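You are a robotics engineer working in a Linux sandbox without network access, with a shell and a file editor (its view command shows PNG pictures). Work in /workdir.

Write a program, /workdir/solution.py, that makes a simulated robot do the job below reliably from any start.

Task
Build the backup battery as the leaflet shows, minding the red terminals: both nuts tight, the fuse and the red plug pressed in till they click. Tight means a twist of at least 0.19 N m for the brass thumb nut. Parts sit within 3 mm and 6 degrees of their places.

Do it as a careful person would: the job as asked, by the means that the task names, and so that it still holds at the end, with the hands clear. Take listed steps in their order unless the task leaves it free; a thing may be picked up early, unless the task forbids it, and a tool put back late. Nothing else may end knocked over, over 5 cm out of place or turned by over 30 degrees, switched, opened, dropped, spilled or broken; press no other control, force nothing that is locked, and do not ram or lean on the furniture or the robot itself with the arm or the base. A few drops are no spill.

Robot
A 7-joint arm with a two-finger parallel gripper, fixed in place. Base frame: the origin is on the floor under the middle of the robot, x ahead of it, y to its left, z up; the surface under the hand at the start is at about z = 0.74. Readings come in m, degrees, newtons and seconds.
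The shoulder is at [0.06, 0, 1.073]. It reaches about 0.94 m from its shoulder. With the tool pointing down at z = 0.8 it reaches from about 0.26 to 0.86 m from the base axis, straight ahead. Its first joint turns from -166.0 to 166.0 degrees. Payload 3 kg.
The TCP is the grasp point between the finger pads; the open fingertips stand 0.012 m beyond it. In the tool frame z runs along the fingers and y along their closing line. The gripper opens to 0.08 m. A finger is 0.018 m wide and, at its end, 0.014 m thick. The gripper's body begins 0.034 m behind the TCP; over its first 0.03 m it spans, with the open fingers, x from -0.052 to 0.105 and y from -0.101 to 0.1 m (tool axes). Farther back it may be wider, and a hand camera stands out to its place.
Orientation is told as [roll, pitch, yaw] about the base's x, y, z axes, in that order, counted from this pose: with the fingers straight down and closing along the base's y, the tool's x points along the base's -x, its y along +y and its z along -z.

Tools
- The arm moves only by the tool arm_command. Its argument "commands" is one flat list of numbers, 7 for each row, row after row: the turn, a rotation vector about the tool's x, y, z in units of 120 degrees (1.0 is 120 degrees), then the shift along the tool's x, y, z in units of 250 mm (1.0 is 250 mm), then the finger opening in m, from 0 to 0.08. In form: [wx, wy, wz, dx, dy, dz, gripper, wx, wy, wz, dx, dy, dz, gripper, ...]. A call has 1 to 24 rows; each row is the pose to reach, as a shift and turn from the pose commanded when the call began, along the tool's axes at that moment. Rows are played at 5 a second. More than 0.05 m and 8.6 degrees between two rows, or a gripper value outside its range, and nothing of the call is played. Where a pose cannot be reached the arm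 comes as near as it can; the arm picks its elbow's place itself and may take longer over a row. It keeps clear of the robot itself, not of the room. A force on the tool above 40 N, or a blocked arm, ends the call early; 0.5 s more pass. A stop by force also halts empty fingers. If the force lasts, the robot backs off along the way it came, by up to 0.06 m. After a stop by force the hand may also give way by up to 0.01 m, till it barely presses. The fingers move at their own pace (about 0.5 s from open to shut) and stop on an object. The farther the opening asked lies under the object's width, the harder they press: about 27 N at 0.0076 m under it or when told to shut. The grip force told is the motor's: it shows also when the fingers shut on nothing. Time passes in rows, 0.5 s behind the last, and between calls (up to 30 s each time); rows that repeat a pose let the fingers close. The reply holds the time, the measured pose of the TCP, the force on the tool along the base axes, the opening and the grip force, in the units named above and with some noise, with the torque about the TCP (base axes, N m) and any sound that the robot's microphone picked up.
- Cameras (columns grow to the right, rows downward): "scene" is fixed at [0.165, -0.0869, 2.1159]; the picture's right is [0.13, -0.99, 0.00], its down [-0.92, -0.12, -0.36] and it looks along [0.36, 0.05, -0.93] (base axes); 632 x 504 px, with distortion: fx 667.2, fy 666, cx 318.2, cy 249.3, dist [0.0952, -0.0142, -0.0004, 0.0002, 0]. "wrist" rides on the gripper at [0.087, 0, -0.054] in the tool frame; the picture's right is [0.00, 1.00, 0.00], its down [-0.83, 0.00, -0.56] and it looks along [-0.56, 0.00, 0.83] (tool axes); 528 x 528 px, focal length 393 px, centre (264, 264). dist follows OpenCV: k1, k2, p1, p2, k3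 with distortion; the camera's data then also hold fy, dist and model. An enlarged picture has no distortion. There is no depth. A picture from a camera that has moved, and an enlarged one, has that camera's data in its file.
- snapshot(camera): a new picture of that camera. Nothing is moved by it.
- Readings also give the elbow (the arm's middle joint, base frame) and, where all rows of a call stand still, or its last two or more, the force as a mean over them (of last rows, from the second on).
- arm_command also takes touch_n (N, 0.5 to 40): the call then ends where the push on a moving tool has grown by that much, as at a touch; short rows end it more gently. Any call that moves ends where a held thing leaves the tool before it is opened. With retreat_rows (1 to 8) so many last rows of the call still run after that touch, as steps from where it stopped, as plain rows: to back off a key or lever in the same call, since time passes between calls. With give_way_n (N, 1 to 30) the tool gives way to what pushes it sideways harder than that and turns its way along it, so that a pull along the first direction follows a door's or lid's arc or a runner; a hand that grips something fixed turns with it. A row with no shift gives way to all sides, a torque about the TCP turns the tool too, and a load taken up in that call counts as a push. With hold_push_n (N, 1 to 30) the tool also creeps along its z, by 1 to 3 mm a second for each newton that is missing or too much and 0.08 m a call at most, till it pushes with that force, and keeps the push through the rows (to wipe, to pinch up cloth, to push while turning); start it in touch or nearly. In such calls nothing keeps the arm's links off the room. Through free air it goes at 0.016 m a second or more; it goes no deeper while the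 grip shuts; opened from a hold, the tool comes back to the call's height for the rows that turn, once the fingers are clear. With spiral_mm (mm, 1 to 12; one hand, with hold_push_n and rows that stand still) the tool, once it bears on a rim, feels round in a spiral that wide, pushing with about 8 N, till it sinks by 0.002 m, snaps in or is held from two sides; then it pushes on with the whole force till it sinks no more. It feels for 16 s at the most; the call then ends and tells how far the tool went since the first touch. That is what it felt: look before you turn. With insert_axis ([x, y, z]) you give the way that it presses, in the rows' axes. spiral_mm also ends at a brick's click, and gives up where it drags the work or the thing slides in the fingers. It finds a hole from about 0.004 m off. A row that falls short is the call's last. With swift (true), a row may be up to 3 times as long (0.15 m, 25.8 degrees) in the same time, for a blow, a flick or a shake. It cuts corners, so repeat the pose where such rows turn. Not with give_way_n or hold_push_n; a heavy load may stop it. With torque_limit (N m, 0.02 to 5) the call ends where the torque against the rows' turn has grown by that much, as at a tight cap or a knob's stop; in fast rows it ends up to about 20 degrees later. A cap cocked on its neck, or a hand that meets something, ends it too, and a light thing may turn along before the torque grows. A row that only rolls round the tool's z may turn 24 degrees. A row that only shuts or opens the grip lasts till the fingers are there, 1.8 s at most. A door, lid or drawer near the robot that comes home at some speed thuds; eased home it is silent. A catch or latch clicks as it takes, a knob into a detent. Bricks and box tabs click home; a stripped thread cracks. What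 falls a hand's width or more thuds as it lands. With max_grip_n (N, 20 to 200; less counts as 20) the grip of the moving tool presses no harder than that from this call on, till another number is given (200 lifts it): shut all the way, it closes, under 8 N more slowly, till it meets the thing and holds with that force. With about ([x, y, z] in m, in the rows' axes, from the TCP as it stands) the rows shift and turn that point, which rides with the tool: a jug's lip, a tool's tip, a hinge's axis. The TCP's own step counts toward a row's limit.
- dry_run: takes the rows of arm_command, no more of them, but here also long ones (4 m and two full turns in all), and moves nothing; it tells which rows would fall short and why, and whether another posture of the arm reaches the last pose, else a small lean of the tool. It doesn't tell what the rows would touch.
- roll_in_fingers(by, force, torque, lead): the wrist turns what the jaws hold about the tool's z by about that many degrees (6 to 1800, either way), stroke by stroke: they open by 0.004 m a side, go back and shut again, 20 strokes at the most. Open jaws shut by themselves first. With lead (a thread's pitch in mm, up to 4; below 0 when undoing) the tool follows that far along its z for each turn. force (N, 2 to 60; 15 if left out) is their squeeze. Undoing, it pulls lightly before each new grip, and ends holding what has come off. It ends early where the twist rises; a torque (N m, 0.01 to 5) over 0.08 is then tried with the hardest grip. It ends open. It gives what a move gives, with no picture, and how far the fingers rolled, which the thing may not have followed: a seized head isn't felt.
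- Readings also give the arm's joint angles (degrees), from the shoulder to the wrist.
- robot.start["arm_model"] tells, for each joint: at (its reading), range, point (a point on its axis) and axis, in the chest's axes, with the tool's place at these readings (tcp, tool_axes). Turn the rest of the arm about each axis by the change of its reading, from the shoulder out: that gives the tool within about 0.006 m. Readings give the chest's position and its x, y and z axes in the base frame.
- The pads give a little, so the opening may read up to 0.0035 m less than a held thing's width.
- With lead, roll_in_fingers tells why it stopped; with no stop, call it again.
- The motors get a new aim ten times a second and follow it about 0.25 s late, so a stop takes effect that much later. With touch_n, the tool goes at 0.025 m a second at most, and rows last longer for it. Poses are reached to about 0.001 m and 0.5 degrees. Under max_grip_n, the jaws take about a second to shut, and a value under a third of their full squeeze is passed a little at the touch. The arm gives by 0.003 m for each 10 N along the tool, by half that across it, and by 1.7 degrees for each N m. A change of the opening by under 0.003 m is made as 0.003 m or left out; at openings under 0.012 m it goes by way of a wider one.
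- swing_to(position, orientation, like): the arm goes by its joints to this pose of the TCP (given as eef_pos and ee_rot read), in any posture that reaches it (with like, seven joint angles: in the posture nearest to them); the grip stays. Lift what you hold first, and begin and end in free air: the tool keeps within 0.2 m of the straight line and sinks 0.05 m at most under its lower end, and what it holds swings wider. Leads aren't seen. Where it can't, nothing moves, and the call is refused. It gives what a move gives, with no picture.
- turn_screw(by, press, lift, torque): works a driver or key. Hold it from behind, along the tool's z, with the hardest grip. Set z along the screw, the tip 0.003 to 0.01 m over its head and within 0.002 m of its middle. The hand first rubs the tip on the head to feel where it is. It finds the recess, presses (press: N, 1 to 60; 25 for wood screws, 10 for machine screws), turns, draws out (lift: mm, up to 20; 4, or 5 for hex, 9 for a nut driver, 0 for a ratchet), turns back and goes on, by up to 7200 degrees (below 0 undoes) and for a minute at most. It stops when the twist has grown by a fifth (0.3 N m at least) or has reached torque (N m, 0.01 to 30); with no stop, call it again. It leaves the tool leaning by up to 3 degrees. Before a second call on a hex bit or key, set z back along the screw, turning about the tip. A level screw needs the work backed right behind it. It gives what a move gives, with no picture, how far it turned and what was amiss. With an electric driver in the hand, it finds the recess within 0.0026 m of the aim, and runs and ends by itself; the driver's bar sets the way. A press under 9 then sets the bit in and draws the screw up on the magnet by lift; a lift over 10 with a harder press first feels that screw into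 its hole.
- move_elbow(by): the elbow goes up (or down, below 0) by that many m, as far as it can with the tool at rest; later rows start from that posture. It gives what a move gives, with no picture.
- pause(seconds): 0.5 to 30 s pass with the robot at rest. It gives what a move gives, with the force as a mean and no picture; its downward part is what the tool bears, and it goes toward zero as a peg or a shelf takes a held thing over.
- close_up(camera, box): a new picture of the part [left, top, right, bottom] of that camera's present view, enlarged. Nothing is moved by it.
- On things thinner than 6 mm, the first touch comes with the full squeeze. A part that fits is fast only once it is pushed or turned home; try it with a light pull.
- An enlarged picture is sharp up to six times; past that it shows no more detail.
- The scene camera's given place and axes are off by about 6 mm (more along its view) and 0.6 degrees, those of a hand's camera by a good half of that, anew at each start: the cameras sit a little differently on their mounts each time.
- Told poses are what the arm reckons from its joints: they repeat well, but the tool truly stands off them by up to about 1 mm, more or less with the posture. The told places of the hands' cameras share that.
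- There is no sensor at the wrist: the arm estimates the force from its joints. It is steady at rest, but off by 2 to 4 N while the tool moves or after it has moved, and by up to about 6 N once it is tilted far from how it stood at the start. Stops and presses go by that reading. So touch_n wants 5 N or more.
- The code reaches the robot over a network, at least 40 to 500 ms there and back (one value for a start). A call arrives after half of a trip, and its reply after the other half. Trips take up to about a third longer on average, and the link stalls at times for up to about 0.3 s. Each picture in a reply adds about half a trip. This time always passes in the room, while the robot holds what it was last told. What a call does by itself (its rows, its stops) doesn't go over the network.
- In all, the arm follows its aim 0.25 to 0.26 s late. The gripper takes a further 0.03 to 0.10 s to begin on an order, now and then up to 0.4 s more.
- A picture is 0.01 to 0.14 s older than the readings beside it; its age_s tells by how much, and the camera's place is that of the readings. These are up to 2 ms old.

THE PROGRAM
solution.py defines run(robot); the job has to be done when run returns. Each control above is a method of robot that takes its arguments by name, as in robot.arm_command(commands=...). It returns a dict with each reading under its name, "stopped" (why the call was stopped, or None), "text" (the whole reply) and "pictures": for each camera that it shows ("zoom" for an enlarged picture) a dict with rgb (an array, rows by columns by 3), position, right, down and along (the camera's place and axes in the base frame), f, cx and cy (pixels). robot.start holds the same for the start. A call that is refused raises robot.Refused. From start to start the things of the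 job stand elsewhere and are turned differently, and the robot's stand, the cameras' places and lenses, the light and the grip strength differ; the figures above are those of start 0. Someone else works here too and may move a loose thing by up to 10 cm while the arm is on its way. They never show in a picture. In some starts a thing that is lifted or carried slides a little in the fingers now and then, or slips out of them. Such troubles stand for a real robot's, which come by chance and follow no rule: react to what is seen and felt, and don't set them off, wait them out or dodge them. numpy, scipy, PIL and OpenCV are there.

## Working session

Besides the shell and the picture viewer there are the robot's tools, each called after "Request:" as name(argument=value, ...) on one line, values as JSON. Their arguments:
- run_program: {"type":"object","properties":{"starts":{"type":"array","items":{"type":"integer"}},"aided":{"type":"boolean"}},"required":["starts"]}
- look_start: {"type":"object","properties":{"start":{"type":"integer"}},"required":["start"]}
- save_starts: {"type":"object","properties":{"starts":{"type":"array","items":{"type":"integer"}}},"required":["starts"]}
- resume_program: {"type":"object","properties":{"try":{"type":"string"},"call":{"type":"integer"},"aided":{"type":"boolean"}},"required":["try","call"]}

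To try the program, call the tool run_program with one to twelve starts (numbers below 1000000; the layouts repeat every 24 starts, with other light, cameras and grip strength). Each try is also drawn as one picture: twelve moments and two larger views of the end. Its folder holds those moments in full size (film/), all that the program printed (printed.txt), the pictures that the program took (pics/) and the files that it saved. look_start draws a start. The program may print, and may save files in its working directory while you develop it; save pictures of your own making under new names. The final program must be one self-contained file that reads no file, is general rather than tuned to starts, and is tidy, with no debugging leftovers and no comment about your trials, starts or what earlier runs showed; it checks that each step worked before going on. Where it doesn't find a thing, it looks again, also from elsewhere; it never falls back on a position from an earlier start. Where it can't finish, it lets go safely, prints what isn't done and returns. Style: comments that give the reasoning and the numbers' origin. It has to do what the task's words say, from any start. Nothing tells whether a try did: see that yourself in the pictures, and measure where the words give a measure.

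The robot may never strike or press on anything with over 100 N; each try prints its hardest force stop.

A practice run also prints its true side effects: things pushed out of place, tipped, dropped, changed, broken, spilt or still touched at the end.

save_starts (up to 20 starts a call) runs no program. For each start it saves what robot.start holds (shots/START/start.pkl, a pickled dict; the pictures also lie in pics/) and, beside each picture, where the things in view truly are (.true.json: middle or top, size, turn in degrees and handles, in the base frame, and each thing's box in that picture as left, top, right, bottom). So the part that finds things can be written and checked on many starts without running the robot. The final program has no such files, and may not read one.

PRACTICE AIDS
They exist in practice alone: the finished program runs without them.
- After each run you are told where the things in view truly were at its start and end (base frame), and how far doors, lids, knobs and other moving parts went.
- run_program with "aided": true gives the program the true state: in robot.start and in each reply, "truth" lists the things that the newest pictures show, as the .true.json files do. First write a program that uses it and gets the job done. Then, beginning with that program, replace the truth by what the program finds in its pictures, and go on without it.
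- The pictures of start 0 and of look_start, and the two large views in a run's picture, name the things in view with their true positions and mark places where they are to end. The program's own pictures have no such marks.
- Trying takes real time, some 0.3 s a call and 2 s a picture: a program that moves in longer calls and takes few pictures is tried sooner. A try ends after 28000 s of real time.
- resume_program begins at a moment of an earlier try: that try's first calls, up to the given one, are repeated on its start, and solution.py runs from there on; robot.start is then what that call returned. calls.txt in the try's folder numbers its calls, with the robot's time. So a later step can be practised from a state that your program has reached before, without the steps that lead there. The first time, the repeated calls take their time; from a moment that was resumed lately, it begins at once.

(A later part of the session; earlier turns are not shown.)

```bash
cd /workdir && wc -l src/*.py
```

```text
   101 src/a_geom.py
    77 src/b_kin.py
    29 src/c0_colours.py
   214 src/c1_shape.py
    72 src/c2_parts.py
   229 src/d_view.py
   195 src/e_search.py
   178 src/f_hand.py
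    86 src/g_arm.py
   434 src/h_bench.py
   330 src/i_plan.py
   491 src/j_job.py
  2436 total
```

```bash
cd /workdir && cat src/i_plan.py
```

```text
# ---------------------------------------------------------------- the leaflet's steps

class Seat:
    """Where a part belongs: its pose in the frame's axes (mm), and the earlier parts that it fits to
    (0 is the frame, 1 the first cell put in, and so on). At the height gate over the seat it first meets
    them; at the height stop it comes to rest, if it has to be screwed or pressed from there. aside is
    how far it keeps off a pillar till it is past that pillar's top."""

    def __init__(self, label, name, place, on, gate, stop=0, spin=0, aside=0):
        self.label, self.name, self.on, self.T = label, name, on, pose(rz(spin), np.array(place) * MM)
        self.gate, self.stop, self.aside = gate * MM, stop * MM, aside * MM

    def turned(self, spin):
        seat = copy.copy(self)
        seat.T = self.T @ pose(rz(spin))
        return seat


CELL_GATE, DIVIDER_GATE = 42.5 - FLOOR, FLOOR + 88 - RIB_TOP
LINK_Z, LID_Z, LINK_GATE = FLOOR + DISC_TOP, PILLAR_TOP + LID_TOP, POST_TOP - DISC_TOP
SEATS = [
    Seat("the frame", "frame", (0, 0, 0), (), 0),
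    # Cells 1 and 3 have their red terminals at the back, then cells 2 and 4 have them in front.
    Seat("cell 1", "cell", (-1.5 * PITCH, 0, FLOOR), (0,), CELL_GATE, aside=2.5),
    Seat("cell 3", "cell", (0.5 * PITCH, 0, FLOOR), (0,), CELL_GATE),
    Seat("cell 2", "cell", (-0.5 * PITCH, 0, FLOOR), (0,), CELL_GATE, spin=180),
    Seat("cell 4", "cell", (1.5 * PITCH, 0, FLOOR), (0,), CELL_GATE, spin=180, aside=1.8),
    Seat("the left divider", "divider", (-PITCH, 0, RIB_TOP), (1, 3), DIVIDER_GATE),
    Seat("the middle divider", "divider", (0, 0, RIB_TOP), (3, 2), DIVIDER_GATE),
    Seat("the right divider", "divider", (PITCH, 0, RIB_TOP), (2, 4), DIVIDER_GATE),
    Seat("the rear link", "link", (0, POST_Y, LINK_Z), (3, 2), LINK_GATE),
    Seat("the left front link", "link", (-PITCH, -POST_Y, LINK_Z), (1, 3), LINK_GATE),
    Seat("the right front link", "link", (PITCH, -POST_Y, LINK_Z), (2, 4), LINK_GATE),
    Seat("the lid", "lid", (0, 0, PILLAR_TOP), (0,), STUD_TOP - PILLAR_TOP),
    Seat("the left nut", "nut", (-STUD_X, 0, LID_Z), (0,), STUD_TOP - LID_Z, stop=6),
    Seat("the right nut", "nut", (STUD_X, 0, LID_Z), (0,), STUD_TOP - LID_Z, stop=6),
    Seat("the fuse", "fuse", (-SOCKET_X, 0, PILLAR_TOP + FUSE_SEAT - BLADE), (11,), BLADE, stop=6.5),
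    Seat("the plug", "plug", (SOCKET_X, 0, PILLAR_TOP + PLUG_SEAT - PIN), (11,), PIN, stop=1.5),
]


def seat_pose(seat, built):
    """The seat as the parts that it fits to now stand."""
    poses = [built[k].T @ inv(SEATS[k].T) @ seat.T for k in seat.on]
    T = between(poses[0], poses[-1], 0.5)
    return pose(tipping(T[:3, 2], UP) @ T[:3, :3], T[:3, 3])


# ---------------------------------------------------------------- choosing grips

HOVER = 0.09  # from this far over a grip the hand camera has the part in the middle of its picture
PUT_DOWN = {  # the ways that a part stays put on the bare table
    "cell": [np.eye(3), ry(90), ry(-90), rx(90), rx(-90)], "link": [np.eye(3), rx(90), rx(-90), rx(180)],
    "nut": [np.eye(3), rx(90), rx(-90), rx(180)], "lid": [rx(28), rx(90), rx(-90), rx(115), rx(-115)],
    "divider": [ry(90), ry(-90)], "fuse": [ry(90), ry(-90), rx(90), rx(-90)], "plug": [ry(108), ry(-108), rx(90), rx(-90)]}

ROOM_ON_HOLDER = Shape([block("table", 0, 0, 70, 44, 0, 20)])
SLOTS = {"fuse": (-SLOT_X, BLADE, 180), "plug": (SLOT_X, PIN, 30)}  # in the holder: place, depth, steps of turn


def ajar(width):
    """The least opening that frees a part; under 12 mm the jaws would go by way of a wider one.
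    With no width, they stay shut to push."""
    return max(width + 5 * MM, 13 * MM) if width else 0.0


def way_up(tools):
    """The way out of a grip: as near to straight up as the pads' faces allow."""
    return unit(UP - tools[..., 2:3, 1] * tools[..., :3, 1])


class Station:
    """A pose of a part, what each grip costs there (inf where it won't do), and the arm's postures.
    If it is in a seat, stop is how far over its final place."""

    def __init__(self, bench, part, T, grips, seat=None, stop=0.0, room=1 * MM):
        self.T, self.seat, self.stop = T, seat, stop
        self.rest, self.in_holder = self, False  # rest is the station that the part drops into when it is let go
        self.rise = HOVER
        if seat:  # so far over all that is built that a part which has slid in the fingers still clears it
            top = max(thing.corners[:, 2].max() for thing in bench.built)
            self.rise = top + 28 * MM - part.at(T).corners[:, 2].min()
        tools, kin = T @ grips.poses, bench.arm.kin
        self.costs, self.postures = np.full(len(tools), np.inf), np.zeros((len(tools), 7))
        gaps, ways = np.zeros(len(tools)), way_up(tools) * self.rise
        usable = (tools[:, 2, 2] < -0.15) & (np.abs(tools[:, 2, 1]) < 0.65)
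        if seat:
            usable &= grips.costs < Grips.MAKESHIFT
        for width in np.unique(grips.widths):
            k = np.nonzero(usable & (grips.widths == width))[0]
            k = k[clearance(tools[k], hand(ajar(width)), [TABLE_TOP, part.at(T)], ways[k], 2 * MM) > room - 1 * MM]
            gaps[k] = clearance(tools[k], hand(ajar(width)), bench.obstacles(part), ways[k], 7 * MM)
        k = np.nonzero(gaps > room)[0]
        if len(k):
            low, reached = kin.postures(tools[k])
            high, lifted = kin.solve(pose(p=ways[k]) @ tools[k], low, steps=20)
            # The robot picks its elbow's place itself, so the links are given 8 mm more room than the hand.
            gaps[k] = np.minimum(gaps[k], np.minimum(bench.arm_room(low), bench.arm_room(high)) - 8 * MM)
            lean = np.degrees(np.arccos(-tools[k, 2, 2].clip(-1)))
            cramped = (20 - np.minimum(kin.room(low), kin.room(high))).clip(0) / 14
            cost = (lean / 45) ** 2 + 2 * (1 - gaps[k] / (7 * MM)) ** 2 + 2 * cramped ** 2
            # One mishap may be chance; after more of them at much the same tool pose, others are preferred.
            cost += 2.5 * np.maximum(0, sum(alike(tools[k], mishap) for mishap in bench.mishaps) - 1)
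            if seat:  # the camera has to see the battery past the load, and sees little if it is level with it
                over = shift(z=seat.gate - stop + 0.01)
                share = bench.in_sight([bench.built[n] for n in seat.on], over @ tools[k], part.at(over @ T))
                cost += np.where(share > 0.04, 12 * (1 - share / 0.2).clip(0), np.inf)
                eyes = (tools[k] @ bench.camera)[:, 2, 3]
                cost += 2 * (eyes < tools[k, 2, 3] + 20 * MM) + 14 * (eyes < T[2, 3] + 5 * MM) + 100 * (stop - seat.stop)
            self.costs[k], self.postures[k] = np.where(reached & lifted & (gaps[k] > room), cost, np.inf), high


class Planner:
    REGRIP, DEAD_END = 4, 100  # the costs of putting a part down: to take it anew, or with no way on

    def __init__(self, bench):
        self.bench, self.grips = bench, {name: grips_on(name) for name in FACES}

    def goals(self, part, seat, grips):
        """A divider that is a third in its gap or more slides down the rest by itself."""
        T = seat_pose(seat, self.bench.built)
        return [Station(self.bench, part, T @ shift(z=stop) @ twin, grips, seat, stop) for twin in TWINS[part.name]
                for stop in ((0, 0.025, 0.048) if part.name == "divider" else (seat.stop,))]

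    def handiness(self, part):
        """How good each of the bench's places is for the part: bare, at an easy reach, near the battery."""
        bench = self.bench
        places, radius = bench.places, np.linalg.norm(bench.places[..., :2], axis=2)
        free = np.min([bench.margin.clip(None, 0.15)] + [bench.distance_to(t) for t in bench.things if t is not part], 0)
        return free - 0.3 * np.abs(radius - 0.52) - 0.06 * np.linalg.norm(places - bench.built[0].middle, axis=2)

    def bare_spots(self, part):
        """The two best spots of the table."""
        places, merit, spots = self.bench.places, self.handiness(part), []
        for _ in range(2):
            spots.append(shift(*places.reshape(-1, 3)[merit.argmax()]))
            merit[np.linalg.norm(places - spots[-1][:3, 3], axis=2) < 0.15] = -1
        return spots

    def layovers(self, part, seat, grips, thorough=False):
        """Stations on bare spots, and on the way to a seat also where the hand can lean farther: on top of
        the wooden holder, in its slots, and for the round-pinned plug in its socket, turned any way."""
        bench, spots, stations, slots = self.bench, self.bare_spots(part), [], []
        for holder in bench.named("holder") * bool(seat and part.name in ("fuse", "plug", "divider")):
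            top = upright(holder.T) @ shift(z=holder.shape.size[2])
            if clearance(top @ shift(z=0.003), [Thing("air", ROOM_ON_HOLDER, np.eye(4))], bench.obstacles(part))[0] > 0:
                spots += [top] * (part.name != "plug")
                slots = self.in_holder(part, holder, grips) if part.name in SLOTS else []
        for spot, (k, rest) in itertools.product(spots, enumerate(PUT_DOWN[part.name])):
            if thorough and spot is spots[0]:
                stations += self.on_spot(part, spot, rest, grips, [(1, 0, 0), (-1, 0, 0), (0, 1, 0), (0, -1, 0)])
            elif k == 0 or angle_between(rest[2], part.T[2, :3]) < 60:
                stations += self.on_spot(part, spot, rest, grips)
        for other in [seat.turned(spin) for spin in range(30, 360, 30) if spin != 180 and seat is SEATS[-1]]:
            stations.append(Station(bench, part, seat_pose(other, bench.built) @ shift(z=4 * MM), grips, other, 4 * MM))
        return stations + slots

    def on_spot(self, part, spot, rest, grips, axes=()):
        """The part on its rest, turned every way, and tipped about the axes by less than would topple it."""
        tips = [np.radians(0.7 * part.shape.toppling(rest, axis)) * np.array(axis) for axis in axes]
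        stations = []
        for yaw in range(0, 360, 45):
            R = spot[:3, :3] @ rz(yaw) @ turn([(0, 0, 0)] + [tip for tip in tips if np.linalg.norm(tip) > 0.15]) @ rest
            poses = laid(part.shape, R, np.tile(spot[:2, 3], (len(R), 1)), spot[2, 3] - TABLE)
            stations += self.settling(part, poses, grips)
        return stations

    def in_holder(self, part, holder, grips):
        """The slots have 2 mm of play or more: a part that is in by 6 mm may lean by 16 degrees, and rights itself."""
        (x, depth, step), stations = SLOTS[part.name], []
        for yaw in range(0, 360, step):
            mouth = holder.T @ pose(rz(yaw), (x * MM, 0, holder.shape.size[2]))
            poses = [mouth @ shift(z=-3 * MM) @ pose(ry(tilt)) @ shift(z=-3 * MM) for tilt in (0, 8, -8, 16, -16)]
            stations += self.settling(part, [mouth @ shift(z=-depth * MM)] + poses, grips)[1:]
        for station in stations:
            station.in_holder = True
        return stations

    def settling(self, part, poses, grips):
        """Stations from all of which the part settles into the first."""
        stations = [Station(self.bench, part, T, grips) for T in poses]
        for station in stations:
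            station.rest = stations[0]
            station.costs += min(gap(station.T, poses[0])[1] / 8, 3)
        return stations

    def onward(self, stations, grips):
        """For each station and grip, the cost of the cheapest chain of grips from there to the seat."""
        left = np.array([0 if station.seat in SEATS else self.DEAD_END for station in stations])
        costs = np.array([station.costs for station in stations])
        leaving = np.array([station.rest.costs for station in stations])
        for _ in range(4):
            arriving = (costs + left[:, None]).min(0) + np.where(grips.costs < Grips.MAKESHIFT, grips.costs, np.inf)
            left = np.minimum(left, (leaving + arriving).min(1) + self.REGRIP)
        return costs + left[:, None]

    def plan(self, parts, seat):
        """Which of the parts to take, with which grip, and the station to take it to. Plain ways are
        tried first, then ways by the table, then all means on one part after the other. Empty if there is no way."""
        usual, best = self.grips[seat.name], (self.DEAD_END,)
        for effort, part in itertools.product(range(3), parts):
            if best[0] < (0, 2 * self.REGRIP, self.DEAD_END)[effort]:
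                break
            grips = usual + makeshift_grips(part) if effort == 2 else usual
            start = Station(self.bench, part, part.T, grips).costs + grips.costs
            if np.isinf(start.min()):
                continue
            needed = np.isfinite(start) | (grips.costs < Grips.MAKESHIFT) & (effort > 0)
            grips, start = grips.only(needed), start[needed]
            stations = self.goals(part, seat, grips) + (self.layovers(part, seat, grips, effort == 2) if effort else [])
            totals = start + self.onward(stations, grips)
            s, g = np.unravel_index(totals.argmin(), totals.shape)
            if totals[s, g] < best[0]:
                best = totals[s, g], part, grips.only([g]), stations[s]
        return best[1:]

    def within_grasp(self, part):
        return np.isfinite(Station(self.bench, part, part.T, self.grips[part.name] + makeshift_grips(part)).costs.min())

    def seat_open(self, part, seat):
        return any(np.isfinite(goal.costs.min()) for goal in self.goals(part, seat, self.grips[seat.name]))

    def workable(self, parts, seat):
        """Whether the hand has room both at one of the parts and at the seat."""
        return any(map(self.within_grasp, parts)) and self.seat_open(parts[0], seat)

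    def clearing(self, parts, seat):
        """Where there is no plan: one for taking a part, or else a neighbour that is in the way, to a bare spot."""
        bench, movers = self.bench, parts
        if not self.workable(parts, seat):
            movers = []
            for thing in [thing for thing in bench.things if thing.name in FACES and thing not in bench.built + parts]:
                if min(np.linalg.norm(thing.middle - other.middle) for other in parts + bench.built) < 0.17:
                    bench.things.remove(thing)
                    movers += [thing] * self.workable(parts, seat)
                    bench.things.append(thing)
        for part in movers:
            if all(np.linalg.norm((part.middle - spot[:3, 3])[:2]) > 0.03 for spot in self.bare_spots(part)):
                grips = self.grips[part.name] + makeshift_grips(part)
                stations = self.layovers(part, None, grips)
                totals = Station(bench, part, part.T, grips).costs + grips.costs + [s.costs for s in stations]
                s, g = np.unravel_index(totals.argmin(), totals.shape)
                if np.isfinite(totals[s, g]):
                    return part, grips.only([g]), stations[s]
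        return ()

    def shoves(self, part):
        """The pushes that there is room for, best first: each as the pose to push from, and the way.
        A short one may nudge other loose things along, for they may end up to 5 cm out of place."""
        bench, merit, options = self.bench, self.handiness(part), []
        others, fixed = bench.obstacles(part)[1:], bench.built + bench.named("leaflet")
        for angle in range(0, 360, 20):
            grips = shoving_grips(part, rz(angle)[:, 0], bench.rng)
            start = Station(bench, part, part.T, grips).costs + grips.costs
            grips, start = grips.only(np.isfinite(start)), start[np.isfinite(start)]
            for length in (0.025, 0.04, 0.08) * bool(len(start)):
                way = length * rz(angle)[:, 0]
                nudging, blocked = (clearance(shift(*0.4 * way), [part], things, 0.6 * way)[0] < -2 * MM
                                    for things in (others, fixed))
                if blocked or nudging and length > 0.04 or bench.margin[bench.place_of(part.middle + way)] < 0.05:
                    break
                costs = start + Station(bench, part, shift(*way) @ part.T, grips).costs
                costs[clearance(part.T @ grips.poses, hand(0), others, way) < 1 * MM] = np.inf
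                if np.isfinite(costs.min()):
                    cost = costs.min() + 3 * nudging - merit[bench.place_of(part.middle + way)] / 0.005
                    options.append((cost, grips.only([costs.argmin()]), way))
        return [option[1:] for option in sorted(options, key=lambda option: option[0])]

    def shoving(self, parts):
        """Where none of the parts can be gripped: a part, and a push after which it can, if there is one.
        With no such push, any that brings it to a better place."""
        fallback = ()
        for part in parts:
            T, merit = part.T, self.handiness(part)
            for grip, way in self.shoves(part)[:12]:
                part.T = shift(*way) @ T
                freed, part.T = self.within_grasp(part), T
                if freed:
                    return part, grip, way
                gain = merit[self.bench.place_of(part.middle + way)] - merit[self.bench.place_of(part.middle)]
                fallback = fallback or (part, grip, way) * bool(gain > 0.01)
        return fallback

    def slide_grip(self, way):
        """The grip by which the battery can be slid along the way, if there is one and the way is free."""
        bench, grips = self.bench, sliding_grips()
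        frame, others = bench.built[0], bench.obstacles(*bench.built)[1:]
        on_table = bench.margin[bench.place_of(frame.middle + way)] > 0.12
        others = [thing for thing in others if thing.lift < 4 * MM or thing.name not in FACES]  # not what rides on it
        if not on_table or clearance(shift(*unit(way) * 0.004), bench.built, others, way)[0] < 3 * MM:
            return None
        costs = grips.costs + Station(bench, frame, frame.T, grips).costs
        costs[clearance(frame.T @ grips.poses, hand(0.08), others, way) < 5 * MM] = np.inf
        with bench.supposing(way):
            costs += Station(bench, frame, frame.T, grips).costs
        return grips.only([costs.argmin()]) if np.isfinite(costs.min()) else None

    def make_room(self, parts, seat):
        """The shortest slide of the battery after which one of the parts can be put in: its grip and its way."""
        toward_robot = -unit(self.bench.built[0].middle * (1, 1, 0))
        for distance, angle in itertools.product((0.035, 0.07, 0.11), sorted(range(-150, 181, 30), key=abs)):
            way = distance * rz(angle) @ toward_robot
            grip = self.slide_grip(way)
            with self.bench.supposing(way):
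                if grip and self.workable(parts, seat) and self.plan(parts, seat):
                    return grip, way
        raise Setback(f"no grip on a {seat.name} will do")

    def recheck(self, station):
        """The station as it is for the grip that the hand now has on its load; None if that won't do there."""
        bench = self.bench
        grip = Grips(inv(bench.in_hand), [bench.width], [0])
        fresh = Station(bench, bench.held, station.T, grip, station.seat, station.stop, room=0)
        fresh.rest, fresh.in_holder = station.rest, station.in_holder
        return fresh if np.isfinite(fresh.costs[0]) else None

    def replan(self, seat, regrip):
        """The best station for the load as it is now held, or None; with regrip, one on the table if there is any."""
        bench, load = self.bench, self.bench.load()
        grips = Grips(inv(bench.in_hand), [bench.width], [self.REGRIP]) + self.grips[load.name]
        seat = seat if seat.name == load.name else None
        for thorough in (False, True):
            stations = (self.goals(load, seat, grips) if seat else []) + self.layovers(load, seat, grips, thorough)
            totals = self.onward(stations, grips)[:, 0] + [2 * self.DEAD_END * bool(regrip and s.seat) for s in stations]
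            station = np.isfinite(totals.min()) and self.recheck(stations[totals.argmin()])
            if station:
                return station
        return None
```

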